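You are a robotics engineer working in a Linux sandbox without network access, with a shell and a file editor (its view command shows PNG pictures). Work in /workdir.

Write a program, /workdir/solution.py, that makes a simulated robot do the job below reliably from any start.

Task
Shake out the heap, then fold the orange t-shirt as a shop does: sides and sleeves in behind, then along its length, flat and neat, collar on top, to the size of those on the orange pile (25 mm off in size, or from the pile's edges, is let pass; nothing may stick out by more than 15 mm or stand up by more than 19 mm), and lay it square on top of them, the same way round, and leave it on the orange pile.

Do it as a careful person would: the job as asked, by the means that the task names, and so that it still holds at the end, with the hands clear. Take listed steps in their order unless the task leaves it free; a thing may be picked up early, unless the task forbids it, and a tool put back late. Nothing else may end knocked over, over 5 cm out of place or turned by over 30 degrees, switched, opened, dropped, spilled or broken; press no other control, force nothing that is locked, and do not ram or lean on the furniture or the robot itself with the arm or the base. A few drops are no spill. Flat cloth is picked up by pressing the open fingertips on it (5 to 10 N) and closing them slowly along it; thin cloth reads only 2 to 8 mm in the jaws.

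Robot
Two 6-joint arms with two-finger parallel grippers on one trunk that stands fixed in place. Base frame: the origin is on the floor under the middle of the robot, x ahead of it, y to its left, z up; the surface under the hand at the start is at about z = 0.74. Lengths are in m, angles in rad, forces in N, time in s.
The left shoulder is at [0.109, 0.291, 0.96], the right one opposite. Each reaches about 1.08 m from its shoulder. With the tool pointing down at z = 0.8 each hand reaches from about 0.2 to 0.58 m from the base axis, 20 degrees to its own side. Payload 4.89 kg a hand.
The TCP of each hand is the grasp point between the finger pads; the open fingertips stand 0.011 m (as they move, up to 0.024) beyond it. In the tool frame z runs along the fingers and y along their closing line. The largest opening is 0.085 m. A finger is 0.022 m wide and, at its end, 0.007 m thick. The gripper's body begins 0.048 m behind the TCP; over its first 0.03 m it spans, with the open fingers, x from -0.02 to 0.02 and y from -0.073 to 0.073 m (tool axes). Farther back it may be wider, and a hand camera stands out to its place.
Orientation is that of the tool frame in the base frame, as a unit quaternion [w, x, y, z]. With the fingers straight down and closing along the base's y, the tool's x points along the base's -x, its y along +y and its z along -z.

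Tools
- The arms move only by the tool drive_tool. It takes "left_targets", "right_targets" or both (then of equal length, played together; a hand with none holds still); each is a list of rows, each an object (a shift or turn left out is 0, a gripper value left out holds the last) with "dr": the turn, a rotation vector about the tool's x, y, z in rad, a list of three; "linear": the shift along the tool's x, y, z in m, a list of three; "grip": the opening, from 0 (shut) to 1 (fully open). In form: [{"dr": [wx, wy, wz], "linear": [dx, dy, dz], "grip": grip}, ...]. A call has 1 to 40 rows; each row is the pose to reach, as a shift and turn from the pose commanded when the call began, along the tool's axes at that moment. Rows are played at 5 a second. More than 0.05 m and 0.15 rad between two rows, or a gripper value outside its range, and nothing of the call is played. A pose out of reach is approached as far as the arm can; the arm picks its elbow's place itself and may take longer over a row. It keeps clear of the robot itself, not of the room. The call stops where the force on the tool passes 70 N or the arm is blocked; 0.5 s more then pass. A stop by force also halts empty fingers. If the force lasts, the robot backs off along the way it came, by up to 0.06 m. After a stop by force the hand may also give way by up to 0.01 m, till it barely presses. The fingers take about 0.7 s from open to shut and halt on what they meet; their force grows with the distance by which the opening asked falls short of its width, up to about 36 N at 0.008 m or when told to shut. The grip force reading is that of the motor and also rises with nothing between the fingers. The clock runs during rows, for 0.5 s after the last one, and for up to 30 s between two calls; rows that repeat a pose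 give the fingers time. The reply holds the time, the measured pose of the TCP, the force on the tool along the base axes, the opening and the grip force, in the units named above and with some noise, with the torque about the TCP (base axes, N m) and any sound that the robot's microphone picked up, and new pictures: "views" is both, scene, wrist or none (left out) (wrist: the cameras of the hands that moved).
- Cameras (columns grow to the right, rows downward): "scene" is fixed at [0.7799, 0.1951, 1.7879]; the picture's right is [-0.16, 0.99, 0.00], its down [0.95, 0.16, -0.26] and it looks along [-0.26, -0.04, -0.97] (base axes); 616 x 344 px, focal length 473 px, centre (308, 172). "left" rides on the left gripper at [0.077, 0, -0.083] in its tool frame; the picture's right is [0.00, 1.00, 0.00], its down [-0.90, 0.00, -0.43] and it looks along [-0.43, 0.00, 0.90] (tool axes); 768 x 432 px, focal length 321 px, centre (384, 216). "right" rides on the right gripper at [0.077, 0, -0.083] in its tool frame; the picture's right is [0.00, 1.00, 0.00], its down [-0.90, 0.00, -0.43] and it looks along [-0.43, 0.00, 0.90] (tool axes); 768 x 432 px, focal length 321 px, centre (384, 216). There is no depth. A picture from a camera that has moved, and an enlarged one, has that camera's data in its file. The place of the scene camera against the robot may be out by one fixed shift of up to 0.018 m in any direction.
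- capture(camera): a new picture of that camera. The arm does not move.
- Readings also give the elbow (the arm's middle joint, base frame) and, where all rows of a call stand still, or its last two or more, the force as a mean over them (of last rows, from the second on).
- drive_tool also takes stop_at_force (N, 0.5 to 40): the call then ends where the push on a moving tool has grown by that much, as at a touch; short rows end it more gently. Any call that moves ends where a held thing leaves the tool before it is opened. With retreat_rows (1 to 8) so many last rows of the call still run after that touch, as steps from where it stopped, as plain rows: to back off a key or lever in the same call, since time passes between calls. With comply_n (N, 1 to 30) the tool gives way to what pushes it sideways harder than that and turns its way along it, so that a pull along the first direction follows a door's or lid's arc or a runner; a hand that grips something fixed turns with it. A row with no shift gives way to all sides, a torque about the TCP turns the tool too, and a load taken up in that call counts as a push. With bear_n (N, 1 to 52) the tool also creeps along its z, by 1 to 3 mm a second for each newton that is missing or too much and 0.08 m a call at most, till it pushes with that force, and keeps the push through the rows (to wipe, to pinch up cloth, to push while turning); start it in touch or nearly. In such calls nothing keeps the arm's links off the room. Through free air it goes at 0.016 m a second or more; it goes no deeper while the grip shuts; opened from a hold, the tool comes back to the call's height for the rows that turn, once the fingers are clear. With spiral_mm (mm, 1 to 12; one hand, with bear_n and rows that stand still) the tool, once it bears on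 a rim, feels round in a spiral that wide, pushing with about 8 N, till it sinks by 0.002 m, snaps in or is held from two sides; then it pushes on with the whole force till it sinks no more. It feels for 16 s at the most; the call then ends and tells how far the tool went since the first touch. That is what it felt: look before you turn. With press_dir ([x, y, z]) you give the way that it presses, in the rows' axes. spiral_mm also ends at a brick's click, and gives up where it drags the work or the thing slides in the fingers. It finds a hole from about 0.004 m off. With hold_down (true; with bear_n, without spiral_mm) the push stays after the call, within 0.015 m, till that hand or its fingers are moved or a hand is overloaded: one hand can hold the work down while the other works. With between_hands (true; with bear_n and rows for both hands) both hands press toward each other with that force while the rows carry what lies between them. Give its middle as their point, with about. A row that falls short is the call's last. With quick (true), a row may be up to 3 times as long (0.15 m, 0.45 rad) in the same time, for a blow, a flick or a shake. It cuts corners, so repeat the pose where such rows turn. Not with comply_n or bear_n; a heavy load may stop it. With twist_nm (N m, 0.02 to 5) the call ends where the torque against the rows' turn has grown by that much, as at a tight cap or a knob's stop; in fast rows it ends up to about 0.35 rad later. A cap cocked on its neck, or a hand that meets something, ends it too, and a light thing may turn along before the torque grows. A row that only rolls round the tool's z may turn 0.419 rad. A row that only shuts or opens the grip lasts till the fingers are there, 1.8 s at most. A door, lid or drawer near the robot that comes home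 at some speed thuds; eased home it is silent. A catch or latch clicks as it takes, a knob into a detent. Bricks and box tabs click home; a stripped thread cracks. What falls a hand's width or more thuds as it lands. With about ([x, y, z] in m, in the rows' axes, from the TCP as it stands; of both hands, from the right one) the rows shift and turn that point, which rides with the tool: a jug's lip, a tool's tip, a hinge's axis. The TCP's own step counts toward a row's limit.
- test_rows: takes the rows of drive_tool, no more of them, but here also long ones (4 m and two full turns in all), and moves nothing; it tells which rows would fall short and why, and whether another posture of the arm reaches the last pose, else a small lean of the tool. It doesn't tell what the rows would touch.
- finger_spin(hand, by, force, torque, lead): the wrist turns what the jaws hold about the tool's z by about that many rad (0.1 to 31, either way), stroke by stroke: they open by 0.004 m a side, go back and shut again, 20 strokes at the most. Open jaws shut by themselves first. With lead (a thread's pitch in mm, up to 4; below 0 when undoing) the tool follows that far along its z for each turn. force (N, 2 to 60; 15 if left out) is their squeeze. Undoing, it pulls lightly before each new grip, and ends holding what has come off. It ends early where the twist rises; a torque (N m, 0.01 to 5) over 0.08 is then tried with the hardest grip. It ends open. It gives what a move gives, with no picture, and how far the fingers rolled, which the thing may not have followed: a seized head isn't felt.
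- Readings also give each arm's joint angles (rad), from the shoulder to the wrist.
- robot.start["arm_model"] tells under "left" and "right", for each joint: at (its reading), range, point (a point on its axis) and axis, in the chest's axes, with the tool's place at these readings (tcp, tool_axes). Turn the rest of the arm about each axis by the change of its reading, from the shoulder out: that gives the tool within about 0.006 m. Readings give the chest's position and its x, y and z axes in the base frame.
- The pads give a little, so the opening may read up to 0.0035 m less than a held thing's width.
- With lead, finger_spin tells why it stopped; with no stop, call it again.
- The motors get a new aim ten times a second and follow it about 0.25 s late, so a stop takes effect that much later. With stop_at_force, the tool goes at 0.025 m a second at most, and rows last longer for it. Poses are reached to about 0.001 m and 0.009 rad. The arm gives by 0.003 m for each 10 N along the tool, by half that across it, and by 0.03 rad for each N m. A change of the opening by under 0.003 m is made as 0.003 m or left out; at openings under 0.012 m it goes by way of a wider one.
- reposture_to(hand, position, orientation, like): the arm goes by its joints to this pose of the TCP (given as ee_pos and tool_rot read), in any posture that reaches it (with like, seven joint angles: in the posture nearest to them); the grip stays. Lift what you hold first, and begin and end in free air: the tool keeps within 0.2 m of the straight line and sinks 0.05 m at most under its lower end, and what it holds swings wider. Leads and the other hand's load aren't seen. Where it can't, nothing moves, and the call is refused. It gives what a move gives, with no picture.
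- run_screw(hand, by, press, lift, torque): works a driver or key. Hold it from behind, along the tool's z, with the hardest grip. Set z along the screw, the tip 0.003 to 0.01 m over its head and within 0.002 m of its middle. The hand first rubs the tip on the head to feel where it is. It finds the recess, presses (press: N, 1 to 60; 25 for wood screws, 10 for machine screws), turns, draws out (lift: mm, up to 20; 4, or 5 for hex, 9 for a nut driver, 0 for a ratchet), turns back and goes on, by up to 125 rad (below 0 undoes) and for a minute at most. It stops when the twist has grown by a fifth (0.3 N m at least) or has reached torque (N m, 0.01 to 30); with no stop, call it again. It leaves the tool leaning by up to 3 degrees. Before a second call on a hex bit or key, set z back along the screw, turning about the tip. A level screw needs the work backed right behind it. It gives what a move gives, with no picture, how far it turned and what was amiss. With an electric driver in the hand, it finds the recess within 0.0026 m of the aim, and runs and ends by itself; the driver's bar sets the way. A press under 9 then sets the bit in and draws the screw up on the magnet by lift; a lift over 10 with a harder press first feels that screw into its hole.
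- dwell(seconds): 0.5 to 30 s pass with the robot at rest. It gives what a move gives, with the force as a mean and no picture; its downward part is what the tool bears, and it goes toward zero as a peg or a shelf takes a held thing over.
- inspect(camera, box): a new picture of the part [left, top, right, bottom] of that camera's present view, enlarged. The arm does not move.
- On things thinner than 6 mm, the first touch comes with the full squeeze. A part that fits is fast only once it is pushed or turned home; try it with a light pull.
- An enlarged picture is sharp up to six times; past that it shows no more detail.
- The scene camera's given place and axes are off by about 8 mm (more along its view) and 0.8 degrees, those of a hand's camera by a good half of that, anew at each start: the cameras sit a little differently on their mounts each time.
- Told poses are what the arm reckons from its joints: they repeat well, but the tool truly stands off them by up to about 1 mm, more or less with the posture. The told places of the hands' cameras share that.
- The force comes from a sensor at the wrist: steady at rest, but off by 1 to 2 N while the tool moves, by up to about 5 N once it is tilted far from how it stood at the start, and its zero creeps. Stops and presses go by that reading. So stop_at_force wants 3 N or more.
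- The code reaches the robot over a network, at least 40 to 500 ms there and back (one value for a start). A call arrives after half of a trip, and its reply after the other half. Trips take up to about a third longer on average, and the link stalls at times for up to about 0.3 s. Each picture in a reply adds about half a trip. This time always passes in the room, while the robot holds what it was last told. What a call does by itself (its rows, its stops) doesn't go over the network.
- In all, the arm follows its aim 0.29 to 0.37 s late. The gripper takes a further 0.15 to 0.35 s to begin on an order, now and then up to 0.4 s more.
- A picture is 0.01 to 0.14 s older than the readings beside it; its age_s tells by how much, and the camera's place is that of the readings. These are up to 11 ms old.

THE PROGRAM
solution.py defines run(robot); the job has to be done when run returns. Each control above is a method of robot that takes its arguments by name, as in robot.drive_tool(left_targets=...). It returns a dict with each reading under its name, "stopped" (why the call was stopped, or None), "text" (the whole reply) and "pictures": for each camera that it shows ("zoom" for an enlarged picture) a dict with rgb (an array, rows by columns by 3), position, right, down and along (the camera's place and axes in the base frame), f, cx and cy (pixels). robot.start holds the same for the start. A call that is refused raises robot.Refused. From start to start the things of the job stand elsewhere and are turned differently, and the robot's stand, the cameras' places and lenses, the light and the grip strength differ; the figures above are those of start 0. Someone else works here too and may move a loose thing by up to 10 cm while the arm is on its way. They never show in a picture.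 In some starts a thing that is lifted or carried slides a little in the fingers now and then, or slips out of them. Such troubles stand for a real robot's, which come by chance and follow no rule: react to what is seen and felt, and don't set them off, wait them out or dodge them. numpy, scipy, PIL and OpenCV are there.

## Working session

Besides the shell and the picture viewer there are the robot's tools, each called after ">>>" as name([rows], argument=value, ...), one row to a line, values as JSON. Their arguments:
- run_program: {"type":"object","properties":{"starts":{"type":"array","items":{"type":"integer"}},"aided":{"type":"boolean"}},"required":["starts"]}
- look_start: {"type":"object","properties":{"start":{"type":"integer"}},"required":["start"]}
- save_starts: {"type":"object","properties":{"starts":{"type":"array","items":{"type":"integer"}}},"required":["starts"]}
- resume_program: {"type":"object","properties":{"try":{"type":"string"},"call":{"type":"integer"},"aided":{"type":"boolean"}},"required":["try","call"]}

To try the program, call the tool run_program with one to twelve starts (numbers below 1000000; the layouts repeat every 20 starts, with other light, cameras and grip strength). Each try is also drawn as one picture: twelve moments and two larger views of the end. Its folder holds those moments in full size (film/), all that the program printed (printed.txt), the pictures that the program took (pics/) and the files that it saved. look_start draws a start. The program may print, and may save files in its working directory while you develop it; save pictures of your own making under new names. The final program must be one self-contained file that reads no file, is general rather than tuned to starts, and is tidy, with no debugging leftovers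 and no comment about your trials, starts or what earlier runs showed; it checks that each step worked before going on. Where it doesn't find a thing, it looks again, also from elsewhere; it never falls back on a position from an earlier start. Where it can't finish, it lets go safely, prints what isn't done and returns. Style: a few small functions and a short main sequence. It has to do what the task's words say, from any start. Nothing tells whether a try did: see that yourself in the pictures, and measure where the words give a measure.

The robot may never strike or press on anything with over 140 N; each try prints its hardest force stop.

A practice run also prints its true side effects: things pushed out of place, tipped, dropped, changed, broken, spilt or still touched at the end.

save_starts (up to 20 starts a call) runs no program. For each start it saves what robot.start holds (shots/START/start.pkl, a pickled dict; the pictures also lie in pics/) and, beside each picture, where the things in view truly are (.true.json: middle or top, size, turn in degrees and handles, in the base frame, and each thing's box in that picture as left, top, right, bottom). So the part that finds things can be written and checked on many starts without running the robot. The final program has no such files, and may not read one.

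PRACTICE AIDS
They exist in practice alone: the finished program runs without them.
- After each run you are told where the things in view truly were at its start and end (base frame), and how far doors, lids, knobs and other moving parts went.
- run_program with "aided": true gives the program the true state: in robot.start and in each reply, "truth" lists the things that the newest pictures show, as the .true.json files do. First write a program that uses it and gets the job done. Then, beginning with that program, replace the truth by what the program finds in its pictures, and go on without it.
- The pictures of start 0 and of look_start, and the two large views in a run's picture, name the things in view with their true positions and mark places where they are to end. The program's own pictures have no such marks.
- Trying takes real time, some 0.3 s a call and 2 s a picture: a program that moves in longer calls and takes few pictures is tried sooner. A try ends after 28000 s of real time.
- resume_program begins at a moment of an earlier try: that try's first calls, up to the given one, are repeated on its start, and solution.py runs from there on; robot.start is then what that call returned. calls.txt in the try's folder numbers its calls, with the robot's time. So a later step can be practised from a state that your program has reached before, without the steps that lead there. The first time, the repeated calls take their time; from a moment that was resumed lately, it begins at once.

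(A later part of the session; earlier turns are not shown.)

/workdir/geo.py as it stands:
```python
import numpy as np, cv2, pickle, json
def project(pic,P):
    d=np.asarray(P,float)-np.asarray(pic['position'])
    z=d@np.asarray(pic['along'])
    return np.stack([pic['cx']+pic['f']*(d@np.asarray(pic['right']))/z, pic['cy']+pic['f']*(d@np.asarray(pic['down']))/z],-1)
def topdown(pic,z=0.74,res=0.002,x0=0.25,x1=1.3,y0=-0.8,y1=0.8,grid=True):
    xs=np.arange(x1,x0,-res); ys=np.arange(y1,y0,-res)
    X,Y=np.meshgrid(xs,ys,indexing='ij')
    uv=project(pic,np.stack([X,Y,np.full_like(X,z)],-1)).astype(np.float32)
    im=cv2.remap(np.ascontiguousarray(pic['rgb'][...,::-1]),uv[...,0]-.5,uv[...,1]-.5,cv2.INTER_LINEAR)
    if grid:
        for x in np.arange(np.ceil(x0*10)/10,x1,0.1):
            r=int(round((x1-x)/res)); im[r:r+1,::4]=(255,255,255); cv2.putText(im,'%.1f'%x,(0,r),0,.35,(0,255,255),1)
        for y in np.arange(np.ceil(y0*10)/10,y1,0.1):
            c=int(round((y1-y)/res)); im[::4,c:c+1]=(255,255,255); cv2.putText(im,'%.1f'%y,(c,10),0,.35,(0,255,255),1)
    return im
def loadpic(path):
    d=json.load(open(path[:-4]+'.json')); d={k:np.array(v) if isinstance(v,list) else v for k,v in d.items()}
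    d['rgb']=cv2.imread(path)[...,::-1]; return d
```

View /workdir/v/a.png

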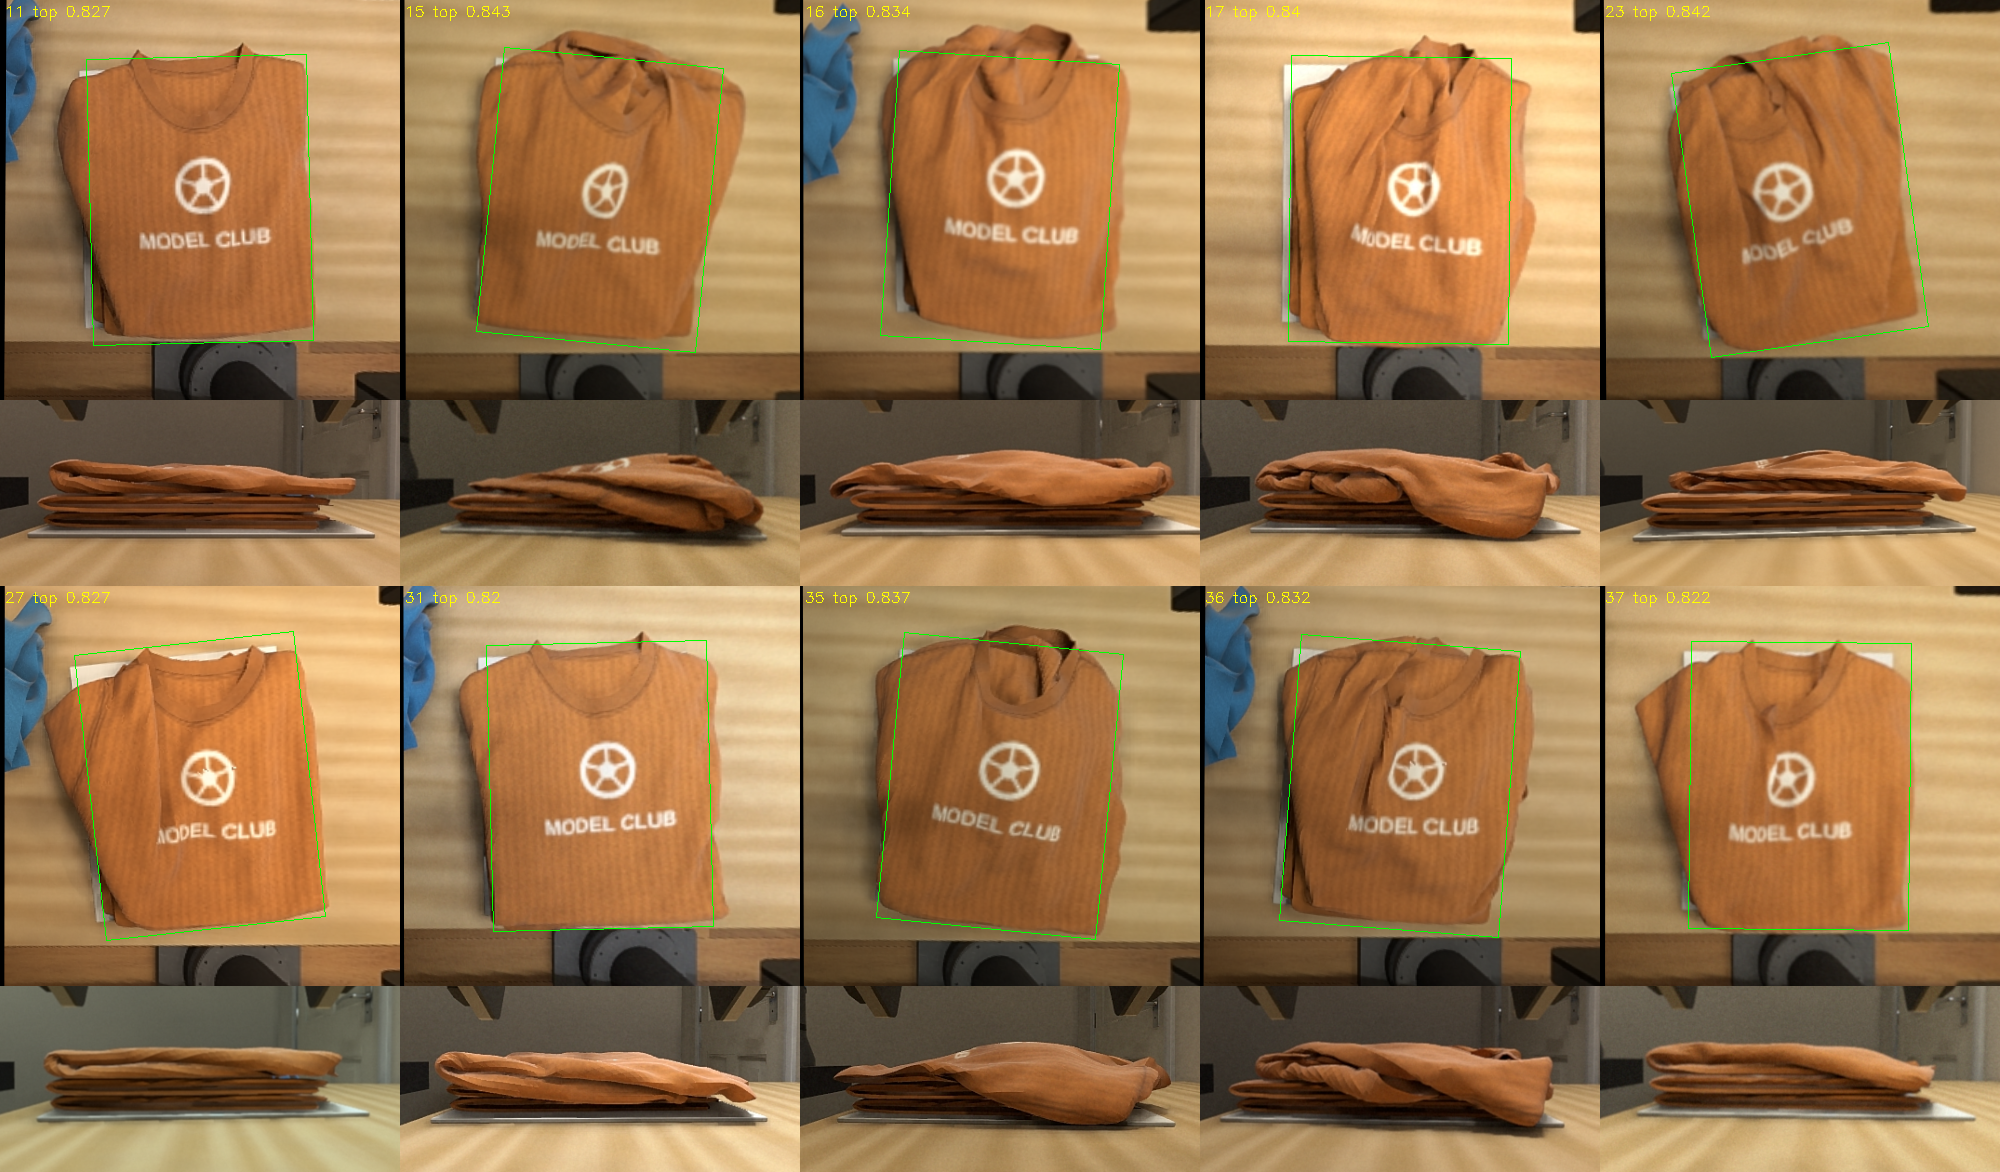

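```bash
cd /workdir && cut -c1-300 runs/009_start11/log.txt | sed -n '/# strip \[/,$p' | head -70; ls runs/009_start11; ls runs/009_start11/film
```

```text
# strip [0.288 0.28  0.274] 0.003 92.47
[3209 t=213.0] l [0.658, -0.11, 0.845] F[-0.2, 0.2, -0.5] g42.5/0 r [0.527, -0.115, 0.844] F[0.6, -0.4, 1.5] g42.5/0   
      own [[0.631, 0.191, 0.76], [0.522, 0.185, 0.749], [0.666, -0.346, 0.742], [0.559, -0.336, 0.746]] neck [0.609, -0.475, 0.742] top 0.782 corners [[0.444, 0.18, 0.748], [0.476, -0.471, 0.76], [0.746, -0.446, 0.749], [0.707, 0.184, 0.758]]
[3216 t=214.3] l [0.659, -0.108, 0.774] F[-0.8, -0.1, -0.4] g42.5/0 r [0.529, -0.115, 0.774] F[-0.3, -0.3, 1.9] g42.5/0   
      own [[0.632, 0.191, 0.759], [0.522, 0.185, 0.748], [0.666, -0.346, 0.742], [0.559, -0.336, 0.746]] neck [0.609, -0.475, 0.742] top 0.782 corners [[0.444, 0.18, 0.748], [0.476, -0.471, 0.76], [0.745, -0.446, 0.749], [0.709, 0.183, 0.757]]
[3280 t=217.6] l [0.658, -0.114, 0.769] F[0.0, 1.9, 7.2] g4.1/32 r [0.53, -0.108, 0.77] F[-0.3, -2.4, 7.3] g4.8/19   
      own [[0.643, 0.181, 0.742], [0.525, 0.174, 0.742], [0.664, -0.337, 0.742], [0.558, -0.322, 0.745]] neck [0.603, -0.462, 0.742] top 0.766 corners [[0.441, 0.172, 0.752], [0.469, -0.449, 0.755], [0.741, -0.436, 0.753], [0.708, 0.183, 0.75]]
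[3330 t=219.9] l [0.658, -0.114, 0.78] F[-0.4, 0.4, -0.7] g4.1/32 r [0.53, -0.109, 0.782] F[-0.1, -0.7, 1.7] g4.4/32  PIC 
      own [[0.643, 0.181, 0.742], [0.525, 0.174, 0.742], [0.664, -0.337, 0.742], [0.558, -0.322, 0.745]] neck [0.603, -0.462, 0.742] top 0.773 corners [[0.441, 0.172, 0.752], [0.468, -0.449, 0.754], [0.741, -0.436, 0.753], [0.708, 0.183, 0.75]]
# pinched
[3349 t=221.4] l [0.658, -0.114, 0.8] F[-0.5, 0.0, -2.0] g4.1/32 r [0.53, -0.109, 0.802] F[0.1, -0.3, 1.1] g4.4/32   
      own [[0.646, 0.178, 0.742], [0.526, 0.173, 0.742], [0.664, -0.336, 0.742], [0.558, -0.32, 0.745]] neck [0.601, -0.461, 0.742] top 0.792 corners [[0.442, 0.17, 0.752], [0.467, -0.447, 0.753], [0.74, -0.436, 0.753], [0.712, 0.179, 0.751]]
[3371 t=223.1] l [0.658, -0.114, 0.8] F[-0.6, 0.1, -1.2] g4.1/32 r [0.53, -0.109, 0.802] F[-0.1, -0.4, 0.8] g4.4/32   
      own [[0.646, 0.178, 0.742], [0.526, 0.173, 0.742], [0.664, -0.336, 0.742], [0.558, -0.32, 0.745]] neck [0.601, -0.461, 0.742] top 0.792 corners [[0.442, 0.17, 0.752], [0.467, -0.447, 0.753], [0.74, -0.436, 0.754], [0.711, 0.179, 0.751]]
# keys ['left_ft_force', 'left_mean force', 'left_finger_force', 'right_ft_force', 'right_mean force', 'right_finger_force']
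[3392 t=224.8] l [0.66, -0.114, 0.8] F[-0.8, 0.3, -1.0] g4.1/32 r [0.529, -0.109, 0.802] F[0.6, -1.2, 0.3] g4.4/32   
      own [[0.646, 0.178, 0.742], [0.526, 0.173, 0.742], [0.664, -0.336, 0.742], [0.558, -0.32, 0.745]] neck [0.601, -0.461, 0.742] top 0.792 corners [[0.442, 0.17, 0.752], [0.467, -0.447, 0.753], [0.74, -0.436, 0.754], [0.712, 0.179, 0.751]]
[3429 t=226.6] l [0.661, -0.114, 0.8] F[-0.7, 0.1, -0.6] g4.1/32 r [0.527, -0.108, 0.802] F[1.6, -1.1, 1.3] g4.4/32   
      own [[0.646, 0.178, 0.742], [0.526, 0.172, 0.742], [0.664, -0.335, 0.742], [0.558, -0.319, 0.745]] neck [0.601, -0.461, 0.742] top 0.792 corners [[0.442, 0.17, 0.752], [0.467, -0.447, 0.753], [0.739, -0.436, 0.754], [0.712, 0.179, 0.751]]
[3451 t=228.3] l [0.662, -0.114, 0.8] F[-0.5, -0.2, 0.0] g4.1/32 r [0.527, -0.108, 0.802] F[0.7, -0.9, 0.9] g4.4/32   
      own [[0.646, 0.178, 0.742], [0.526, 0.172, 0.742], [0.664, -0.335, 0.742], [0.558, -0.319, 0.745]] neck [0.601, -0.461, 0.742] top 0.792 corners [[0.442, 0.17, 0.752], [0.466, -0.447, 0.753], [0.739, -0.435, 0.754], [0.712, 0.179, 0.751]]
[3475 t=230.1] l [0.663, -0.114, 0.8] F[-1.1, 0.2, -0.1] g4.1/32 r [0.524, -0.108, 0.802] F[0.9, -0.4, 0.6] g4.4/32   
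      own [[0.646, 0.178, 0.742], [0.526, 0.172, 0.742], [0.663, -0.335, 0.742], [0.558, -0.319, 0.745]] neck [0.601, -0.46, 0.742] top 0.792 corners [[0.442, 0.17, 0.752], [0.466, -0.447, 0.753], [0.739, -0.435, 0.754], [0.712, 0.179, 0.751]]
[3496 t=231.8] l [0.665, -0.115, 0.8] F[-2.2, 0.4, -0.6] g4.1/32 r [0.523, -0.108, 0.802] F[1.5, -0.6, 0.4] g4.4/32   
      own [[0.646, 0.177, 0.742], [0.526, 0.172, 0.742], [0.663, -0.335, 0.742], [0.558, -0.319, 0.745]] neck [0.601, -0.46, 0.742] top 0.792 corners [[0.443, 0.17, 0.752], [0.466, -0.447, 0.753], [0.738, -0.435, 0.754], [0.712, 0.179, 0.751]]
[3517 t=233.5] l [0.667, -0.114, 0.8] F[-2.5, 0.9, -0.8] g4.1/32 r [0.521, -0.109, 0.802] F[1.8, -0.3, 0.9] g4.4/32   
      own [[0.646, 0.177, 0.742], [0.526, 0.171, 0.742], [0.663, -0.334, 0.742], [0.558, -0.319, 0.745]] neck [0.601, -0.46, 0.742] top 0.791 corners [[0.443, 0.17, 0.752], [0.466, -0.447, 0.753], [0.738, -0.435, 0.755], [0.712, 0.179, 0.751]]
[3538 t=235.2] l [0.668, -0.114, 0.8] F[-2.9, 0.7, -0.7] g4.1/32 r [0.521, -0.108, 0.803] F[2.8, -0.1, 0.4] g4.4/32   
      own [[0.646, 0.177, 0.742], [0.527, 0.171, 0.742], [0.663, -0.334, 0.742], [0.557, -0.318, 0.745]] neck [0.601, -0.46, 0.742] top 0.792 corners [[0.443, 0.169, 0.752], [0.466, -0.447, 0.753], [0.738, -0.434, 0.755], [0.712, 0.179, 0.751]]
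# taut 0.147 [0.0, 0.3, 0.5, 0.4, 0.7, 1.5, 1.8, 2.5]
[3585 t=238.3] l [0.671, -0.206, 1.198] F[-4.8, 0.7, -0.3] g3.7/32 r [0.526, -0.214, 1.198] F[4.6, 0.3, -0.1] g4.4/32  PIC 
      own [[0.736, -0.185, 0.858], [0.555, -0.198, 0.883], [0.584, -0.199, 0.903], [0.665, -0.214, 0.865]] neck [0.605, -0.229, 0.819] top 1.191 corners [[0.475, -0.18, 1.075], [0.489, -0.278, 0.839], [0.763, -0.268, 0.866], [0.734, -0.16, 0.864]]
# packet hangs
[3680 t=243.8] l [0.749, 0.408, 1.199] F[-0.5, -0.4, -0.7] g3.7/32 r [0.753, 0.26, 1.195] F[-0.2, 2.2, 0.1] g4.1/32  PIC 
      own [[0.713, 0.463, 0.85], [0.719, 0.304, 0.887], [0.742, 0.324, 0.903], [0.736, 0.397, 0.853]] neck [0.787, 0.342, 0.817] top 1.191 corners [[0.691, 0.46, 0.857], [0.744, 0.211, 1.146], [0.83, 0.255, 0.852], [0.801, 0.484, 0.856]]
# over pile
[3791 t=248.1] l [0.384, 0.399, 0.822] F[0.4, -1.3, 0.0] g3.7/32 r [0.39, 0.252, 0.822] F[2.3, 0.7, 4.6] g4.1/32  PIC 
      own [[0.673, 0.48, 0.782], [0.652, 0.289, 0.802], [0.648, 0.313, 0.796], [0.702, 0.411, 0.786]] neck [0.742, 0.339, 0.785] top 0.828 corners [[0.382, 0.432, 0.796], [0.394, 0.188, 0.809], [0.725, 0.193, 0.795], [0.707, 0.495, 0.802]]
# packet laid
[3839 t=251.9] l [0.383, 0.399, 0.922] F[-0.4, 0.6, -0.6] g29.6/0 r [0.39, 0.253, 0.92] F[0.2, -0.4, 0.3] g30.0/0   
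      own [[0.673, 0.48, 0.781], [0.653, 0.289, 0.801], [0.649, 0.313, 0.796], [0.702, 0.411, 0.786]] neck [0.742, 0.339, 0.785] top 0.827 corners [[0.383, 0.432, 0.799], [0.398, 0.188, 0.803], [0.729, 0.197, 0.802], [0.708, 0.496, 0.798]]
[3845 t=254.4] l [0.558, 0.429, 1.249] F[-0.2, 0.2, -1.0] g85.1/0 r [0.618, -0.3, 1.25] F[0.3, -0.5, 1.1] g85.1/0  PIC 
      own [[0.673, 0.48, 0.781], [0.653, 0.289, 0.801], [0.649, 0.313, 0.796], [0.702, 0.411, 0.786]] neck [0.742, 0.339, 0.785] top 0.827 corners [[0.383, 0.432, 0.799], [0.398, 0.188, 0.803], [0.729, 0.197, 0.802], [0.708, 0.496, 0.798]]
# looked
# final
[3848 t=256.7] l [0.497, 0.35, 1.085] F[0.4, 0.2, 0.1] g85.1/0 r [0.619, -0.301, 1.25] F[0.1, -0.6, 1.8] g85.1/0  PIC 
      own [[0.673, 0.48, 0.781], [0.653, 0.289, 0.801], [0.649, 0.313, 0.796], [0.702, 0.411, 0.786]] neck [0.742, 0.339, 0.785] top 0.827 corners [[0.383, 0.432, 0.799], [0.398, 0.188, 0.803], [0.729, 0.197, 0.802], [0.708, 0.496, 0.798]]
# final views
[3851 t=259.1] l [0.555, 0.409, 1.085] F[-0.2, 0.5, -0.2] g85.1/0 r [0.619, -0.301, 1.25] F[-0.4, -0.1, 1.3] g85.1/0  PIC 
      own [[0.673, 0.48, 0.781], [0.653, 0.289, 0.801], [0.649, 0.313, 0.796], [0.702, 0.411, 0.786]] neck [0.742, 0.339, 0.785] top 0.827 corners [[0.383, 0.432, 0.799], [0.398, 0.188, 0.803], [0.729, 0.197, 0.802], [0.708, 0.496, 0.798]]
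# final views
[3854 t=261.0] l [0.616, 0.35, 1.085] F[0.0, 0.9, -0.4] g85.1/0 r [0.619, -0.3, 1.25] F[-0.2, -0.6, 1.6] g85.1/0  PIC 
      own [[0.673, 0.48, 0.781], [0.653, 0.289, 0.801], [0.649, 0.313, 0.796], [0.702, 0.411, 0.786]] neck [0.742, 0.339, 0.785] top 0.827 corners [[0.383, 0.432, 0.799], [0.398, 0.188, 0.803], [0.729, 0.197, 0.802], [0.708, 0.496, 0.798]]
# final views
[3856 t=262.6] l [0.556, 0.29, 1.086] F[-0.4, 0.4, -0.4] g85.1/0 r [0.619, -0.301, 1.25] F[-0.7, -0.8, 1.2] g85.1/0  PIC 
      own [[0.673, 0.48, 0.781], [0.653, 0.289, 0.801], [0.649, 0.313, 0.796], [0.702, 0.411, 0.786]] neck [0.742, 0.339, 0.785] top 0.827 corners [[0.383, 0.432, 0.799], [0.398, 0.188, 0.803], [0.729, 0.197, 0.802], [0.708, 0.496, 0.798]]
# final views
[3859 t=265.1] l [0.557, 0.29, 1.085] F[-0.3, 0.7, 0.3] g85.1/0 r [0.557, -0.029, 0.841] F[-0.4, 1.2, 1.8] g85.1/0  PIC 
      own [[0.673, 0.48, 0.781], [0.653, 0.289, 0.801], [0.649, 0.313, 0.796], [0.702, 0.411, 0.786]] neck [0.742, 0.339, 0.785] top 0.827 corners [[0.383, 0.432, 0.799], [0.398, 0.188, 0.803], [0.729, 0.197, 0.802], [0.708, 0.496, 0.798]]
# final side
[3861 t=267.0] l [0.556, 0.289, 1.085] F[-0.1, -0.1, -0.5] g85.1/0 r [0.555, -0.032, 1.05] F[0.2, -1.0, -0.2] g85.1/0   
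      own [[0.673, 0.48, 0.781], [0.653, 0.289, 0.801], [0.649, 0.313, 0.796], [0.702, 0.411, 0.786]] neck [0.742, 0.339, 0.785] top 0.827 corners [[0.383, 0.432, 0.799], [0.398, 0.188, 0.803], [0.729, 0.197, 0.802], [0.708, 0.496, 0.798]]
[3864 t=269.1] l [0.541, 0.395, 0.905] F[-0.8, 0.5, 0.0] g0.0/26 r [0.544, 0.263, 0.903] F[-1.0, -0.2, 0.3] g0.0/26   
      own [[0.673, 0.48, 0.781], [0.653, 0.289, 0.801], [0.649, 0.313, 0.796], [0.702, 0.411, 0.786]] neck [0.742, 0.339, 0.785] top 0.827 corners [[0.383, 0.432, 0.799], [0.398, 0.188, 0.803], [0.729, 0.197, 0.802], [0.708, 0.496, 0.798]]
[3871 t=270.7] l [0.481, 0.392, 0.83] F[-0.4, 0.2, 0.3] g0.0/26 r [0.483, 0.263, 0.83] F[-0.1, -0.9, 0.9] g0.0/26   
      own [[0.673, 0.48, 0.782], [0.653, 0.289, 0.801], [0.649, 0.313, 0.796], [0.702, 0.411, 0.786]] neck [0.742, 0.339, 0.785] top 0.826 corners [[0.383, 0.432, 0.799], [0.398, 0.188, 0.803], [0.729, 0.197, 0.802], [0.708, 0.496, 0.799]]
[3894 t=273.1] l [0.48, 0.408, 0.824] F[-0.1, -1.0, 0.9] g0.0/26 r [0.484, 0.248, 0.826] F[0.0, 1.8, 0.7] g0.0/26   
      own [[0.673, 0.48, 0.781], [0.653, 0.289, 0.801], [0.649, 0.314, 0.796], [0.702, 0.411, 0.786]] neck [0.742, 0.339, 0.785] top 0.826 corners [[0.382, 0.432, 0.811], [0.398, 0.188, 0.804], [0.725, 0.192, 0.794], [0.708, 0.496, 0.798]]
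[3909 t=274.4] l [0.48, 0.408, 0.874] F[-0.6, 0.8, -0.8] g0.0/26 r [0.484, 0.248, 0.875] F[0.1, -0.3, 0.1] g0.0/26   
      own [[0.673, 0.48, 0.781], [0.653, 0.289, 0.801], [0.649, 0.313, 0.795], [0.702, 0.411, 0.786]] neck [0.742, 0.339, 0.785] top 0.826 corners [[0.383, 0.432, 0.799], [0.398, 0.188, 0.803], [0.725, 0.192, 0.792], [0.708, 0.496, 0.798]]
calls.txt
chart01.png
chart02.png
chart03.png
chart04.png
chart05.png
chart06.png
chart07.png
film
film.png
log.txt
pics
printed.txt
solution.py
00_0s.png
01_30s.png
02_47s.png
03_73s.png
04_91s.png
05_116s.png
06_137s.png
07_176s.png
08_195s.png
09_234s.png
10_248s.png
11_297s.png
```

```bash
cd /workdir && for r in runs/008_start{20,21,22,23,24,33,39} runs/009_start{20,23}; do echo "== $r"; awk '/^\[/{t=$2} /^# (hang |diag|TROUBLE|front|heap)/{print t, $0}' $r/log.txt | cut -c1-110; done; python - <<'E'
import pickle
s=pickle.load(open('/workdir/shots/11/start.pkl','rb'))
for h in ('left','right'):
    m=s['arm_model'][h]
    print(h,[ (j['range']) for j in (m['joints'] if 'joints' in m else m)] if isinstance(m,(list,dict)) else m)
E
```

```text
== runs/008_start20
t=2.1] # heap [ 0.586 -0.116] [ 0.589 -0.146]
t=13.8] # hang right length 0.634
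t=31.6] # hang left length 0.745
t=63.1] # diag 0.893 59.302 1 False [ 0.749 -0.029]
t=77.3] # hang right length 0.745
t=111.8] # diag 0.889 132.506 1 False [0.398 0.223]
t=126.2] # hang right length 0.73
t=161.8] # diag 0.815 130.957 1 False [0.444 0.284]
t=170.5] # TROUBLE Trouble('dev time limit')
== runs/008_start21
t=2.1] # heap [ 0.632 -0.103] [ 0.632 -0.135]
t=14.2] # hang right length 0.508
t=31.6] # hang left length 0.742
t=62.7] # diag 0.963 222.783 -1 False [ 0.367 -0.596]
t=77.6] # hang right length 0.745
t=108.3] # diag 0.833 46.204 -1 False [0.914 0.26 ]
t=123.1] # hang right length 0.736
t=154.5] # diag 0.944 50.218 -1 False [0.869 0.227]
t=163.4] # TROUBLE Trouble('dev time limit')
== runs/008_start22
== runs/008_start23
t=2.1] # heap [ 0.586 -0.111] [ 0.588 -0.142]
t=14.0] # hang right length 0.652
t=31.1] # hang left length 0.643
t=48.1] # TROUBLE Trouble('stopped in row 11 (right hand): the held thing left the tool; the commanded pose is
t=50.5] # heap [ 0.511 -0.098] [ 0.518 -0.129]
t=61.6] # hang right length 0.39
t=85.2] # hang right length 0.745
t=114.7] # diag 0.944 223.41 -1 False [ 0.361 -0.681]
t=128.4] # hang right length 0.745
t=157.1] # diag 0.882 45.327 -1 False [0.924 0.138]
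t=165.4] # TROUBLE Trouble('dev time limit')
== runs/008_start24
t=2.1] # heap [ 0.602 -0.091] [ 0.603 -0.123]
t=12.8] # hang right length 0.402
t=34.0] # hang right length 0.739
t=65.6] # diag 0.722 112.502 1 False [0.482 0.23 ]
t=80.8] # hang right length 0.745
t=110.2] # diag 0.868 130.983 1 True [0.452 0.248]
t=137.1] # front [ 0.73  -0.536] 86.745
t=168.8] # front [ 0.596 -0.521] 80.394
t=190.4] # front [ 0.583 -0.524] 78.419
== runs/008_start33
t=2.3] # heap [ 0.598 -0.09 ] [ 0.599 -0.123]
t=14.3] # hang right length 0.397
t=38.3] # hang right length 0.745
t=72.3] # diag 0.907 131.347 1 False [0.414 0.191]
t=88.0] # hang right length 0.745
t=122.4] # diag 0.926 133.249 1 True [0.41  0.185]
t=148.5] # front [ 0.75  -0.567] 94.469
t=177.1] # front [ 0.594 -0.565] 85.63
t=202.2] # front [ 0.57  -0.555] 79.962
== runs/008_start39
t=2.1] # heap [ 0.623 -0.102] [ 0.623 -0.134]
t=12.6] # hang right length 0.508
t=29.6] # hang left length 0.667
t=46.9] # hang right length 0.733
t=76.5] # diag 0.596 104.96 1 False [0.455 0.24 ]
t=89.9] # hang right length 0.745
t=119.5] # diag 0.962 229.641 -1 False [ 0.406 -0.714]
t=132.4] # TROUBLE Trouble('stopped in row 8 (right hand): the held thing left the tool; the commanded pose is
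== runs/009_start20
t=2.1] # heap [ 0.61  -0.041] [ 0.611 -0.077]
t=15.9] # hang right length 0.49
t=36.4] # hang left length 0.694
t=70.3] # diag 0.738 74.614 1 False [0.654 0.1  ]
t=86.6] # hang right length 0.745
t=119.1] # diag 0.69 274.912 -1 False [ 0.645 -0.51 ]
t=129.4] # TROUBLE Trouble('dev time limit')
== runs/009_start23
t=2.1] # heap [ 0.607 -0.055] [ 0.608 -0.09 ]
t=12.8] # hang right length 0.541
t=30.6] # hang left length 0.619
t=48.9] # hang right length 0.661
t=66.9] # hang left length 0.655
t=84.9] # hang right length 0.745
t=115.0] # diag 0.674 116.653 1 False [0.452 0.144]
t=129.0] # hang right length 0.745
t=159.9] # diag 0.843 138.121 1 True [0.38 0.12]
t=198.6] # front [ 0.756 -0.438] 91.292
t=254.9] # front [ 0.572 -0.475] 91.474
t=298.3] # front [ 0.562 -0.491] 86.686Traceback (most recent call last):
  File "<stdin>", line 5, in <module>
TypeError: string indices must be integers, not 'str'
```

```bash
cd /workdir && python tags.py 009 20,23 4 diag:*:top:0.0022 && cp v/a.png v/b.png && python tags.py 008 20,21,22,23,24,33,39 5 diag:*:top:0.0024
```

```text
(no output)
```

View /workdir/v/a.png

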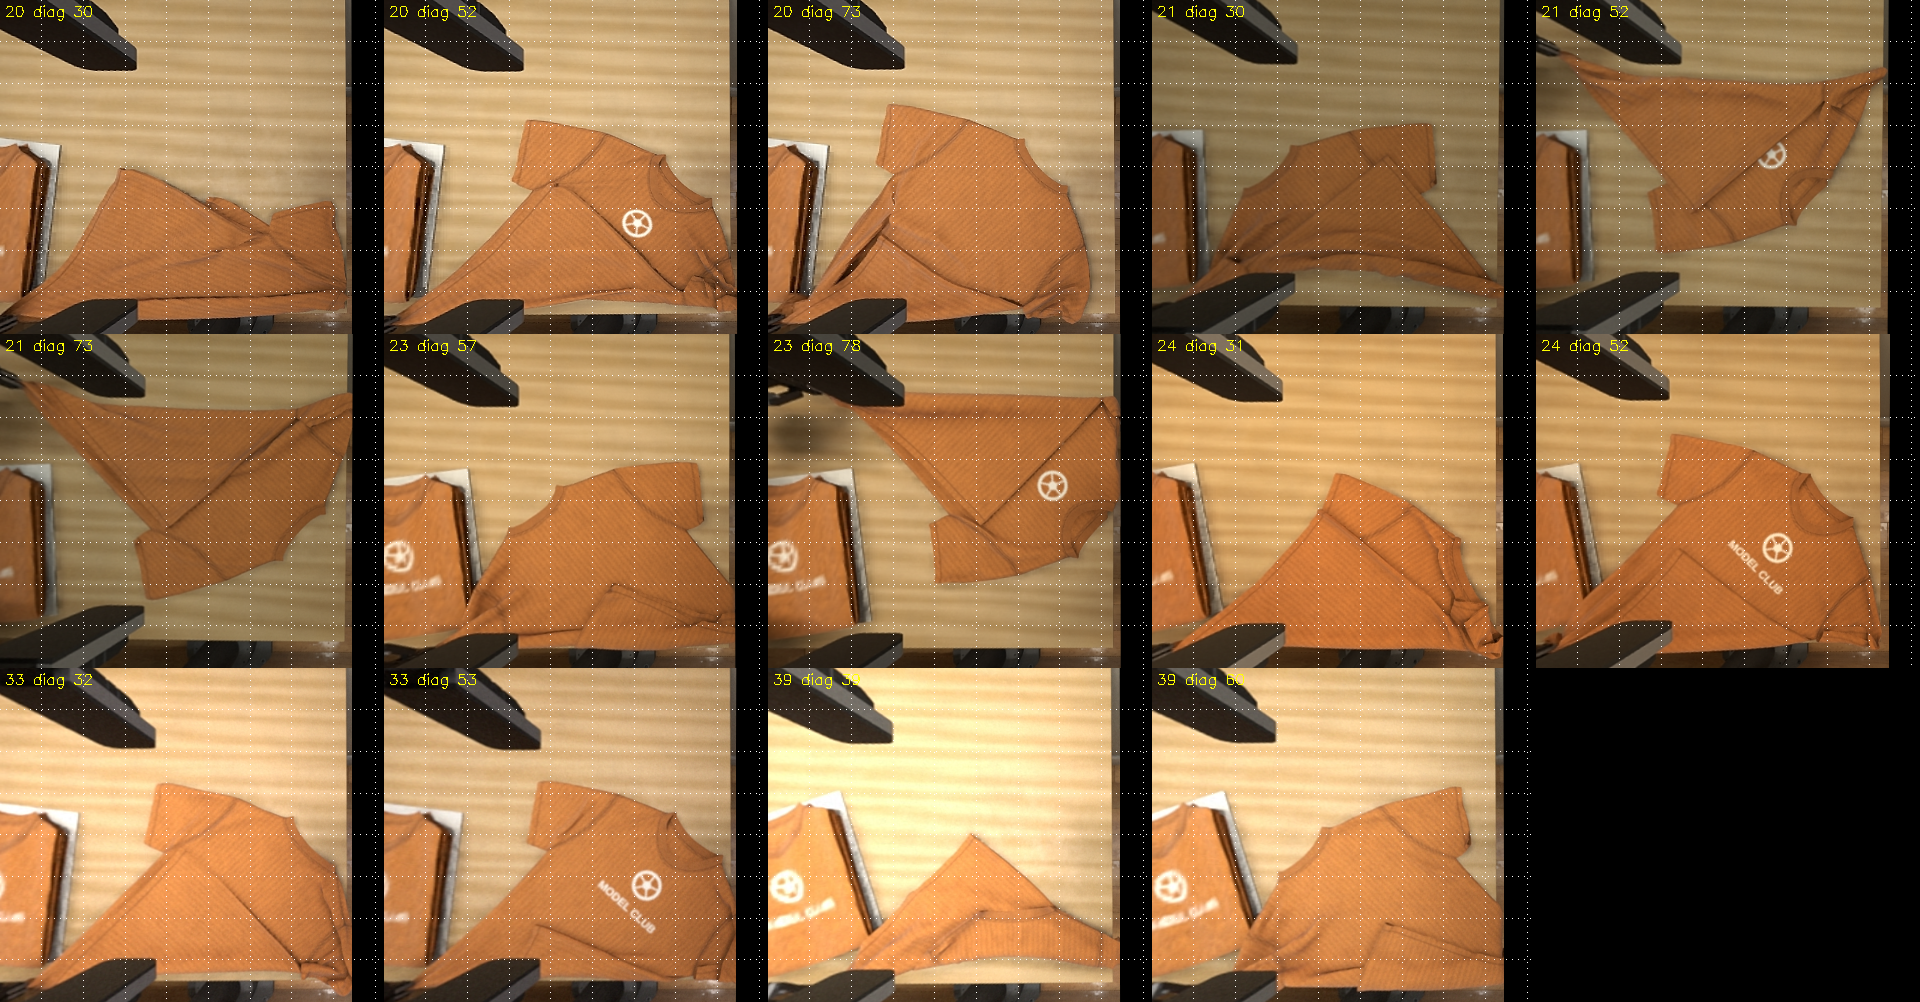

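View /workdir/v/b.png

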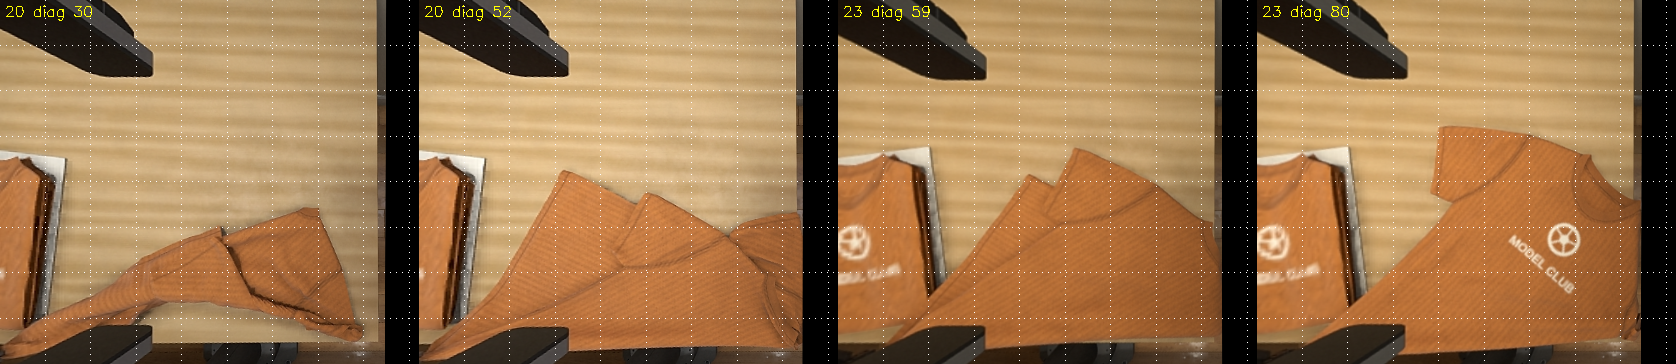

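```bash
cd /workdir && cat kin.py | head -40; python - <<'E'
import pickle
s=pickle.load(open('/workdir/shots/11/start.pkl','rb'))
print(s['arm_model']['left'])
E
```

```text
import numpy as np, pickle
from scipy.spatial.transform import Rotation as Rot
from lib0 import frame, down, unit
S=pickle.load(open('/workdir/shots/0/start.pkl','rb'))
J=[0,1,3,4,5,6]
def rod(a,t):
    K=np.array([[0,-a[2],a[1]],[a[2],0,-a[0]],[-a[1],a[0],0]]); return np.eye(3)+np.sin(t)*K+(1-np.cos(t))*K@K
class Kin:
    def __init__(s,h):
        m=S['arm_model'][h]; c=np.array([0,0,.96])
        s.at=np.array(m['at'])[J]; s.rng=np.array(m['range'])[J]; s.pt=np.array(m['point'])[J]+c; s.ax=np.array([unit(a) for a in np.array(m['axis'])[J]])
        s.tcp=np.array(m['tcp'])+c; s.R=np.array(m['tool_axes']).T
    def fk(s,q):
        R=np.eye(3); t=np.zeros(3); P=[];A=[]
        for i in range(6):
            P.append(R@s.pt[i]+t); A.append(R@s.ax[i]); r=rod(s.ax[i],q[i]-s.at[i])
            t=R@(s.pt[i]-r@s.pt[i])+t; R=R@r
        return R@s.tcp+t,R@s.R,np.array(P),np.array(A)
    def ik(s,p,R,q,n=40):
        q=np.array(q,float)
        for _ in range(n):
            p0,R0,P,A=s.fk(q); e=np.r_[p-p0,0.3*Rot.from_matrix(R@R0.T).as_rotvec()]
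            if np.linalg.norm(e)<2e-4: break
            Jm=np.vstack([np.cross(A,p0-P).T,0.3*A.T]); d=Jm.T@np.linalg.solve(Jm@Jm.T+1e-4*np.eye(6),e)
            q=np.clip(q+d*min(1,0.3/np.abs(d).max()),s.rng[:,0],s.rng[:,1])
        return q,np.linalg.norm(e)
    def path(s,ways,q=None,verbose=True):
        q=s.at if q is None else q
        p0,R0,_,_=s.fk(q); ok=True
        for p,R in ways:
            p=np.array(p,float); rv=Rot.from_matrix(R0.T@R).as_rotvec(); n=int(max(np.linalg.norm(p-p0)/.045,np.linalg.norm(rv)/.13))+1; worst=0; dq=0
            for i in range(1,n+1):
                q1,e=s.ik(p0+(p-p0)*i/n,R0@Rot.from_rotvec(rv*i/n).as_matrix(),q); worst=max(worst,e); dq=max(dq,np.abs(q1-q).max()); q=q1
            if verbose: print(np.round(p,2),'rows',n,'err %.3f dq %.2f'%(worst,dq),'q',np.round(q,2),'wrist',np.round(s.fk(q)[2][3:],2).tolist())
            ok&=worst<2e-3; p0,R0=p,R
        return q,ok
K={h:Kin(h) for h in ('left','right')}
{'at': [-0.21188, -0.18413, 0.0, 2.0464, 1.86262, 1.5708, -0.21171], 'range': [[-2.96706, 2.96706], [-1.65806, 1.95477], [0.0, 0.0], [0.03491, 2.86234], [-1.15192, 4.76475], [-2.96706, 2.96706], [-3.05433, 3.05433]], 'point': [[0.06, 0.42, 0.0], [0.089, 0.2851, 0.0], [0.089, 0.2851, 0.0], [-0.0146, 0.3968, 0.4178], [0.3525, 0.4757, 0.3052], [0.3792, 0.3516, 0.3052], [0.477, 0.3726, 0.2052]], 'axis': [[0.0, 0.0, -1.0], [-0.2102, 0.9776, 0.0], [0.0, 0.0, 0.0], [-0.2102, 0.9776, 0.0], [0.2102, -0.9776, 0.0], [0.9776, 0.2102, 0.0004], [-0.0004, -0.0001, 1.0]], 'slides': [False, False, False, False, False, False, False], 'tcp': [0.4771, 0.3726, 0.0632], 'tool_axes': [[-1.0, -0.0001, -0.0004], [-0.0001, 1.0, 0.0001], [0.0004, 0.0001, -1.0]]}
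```

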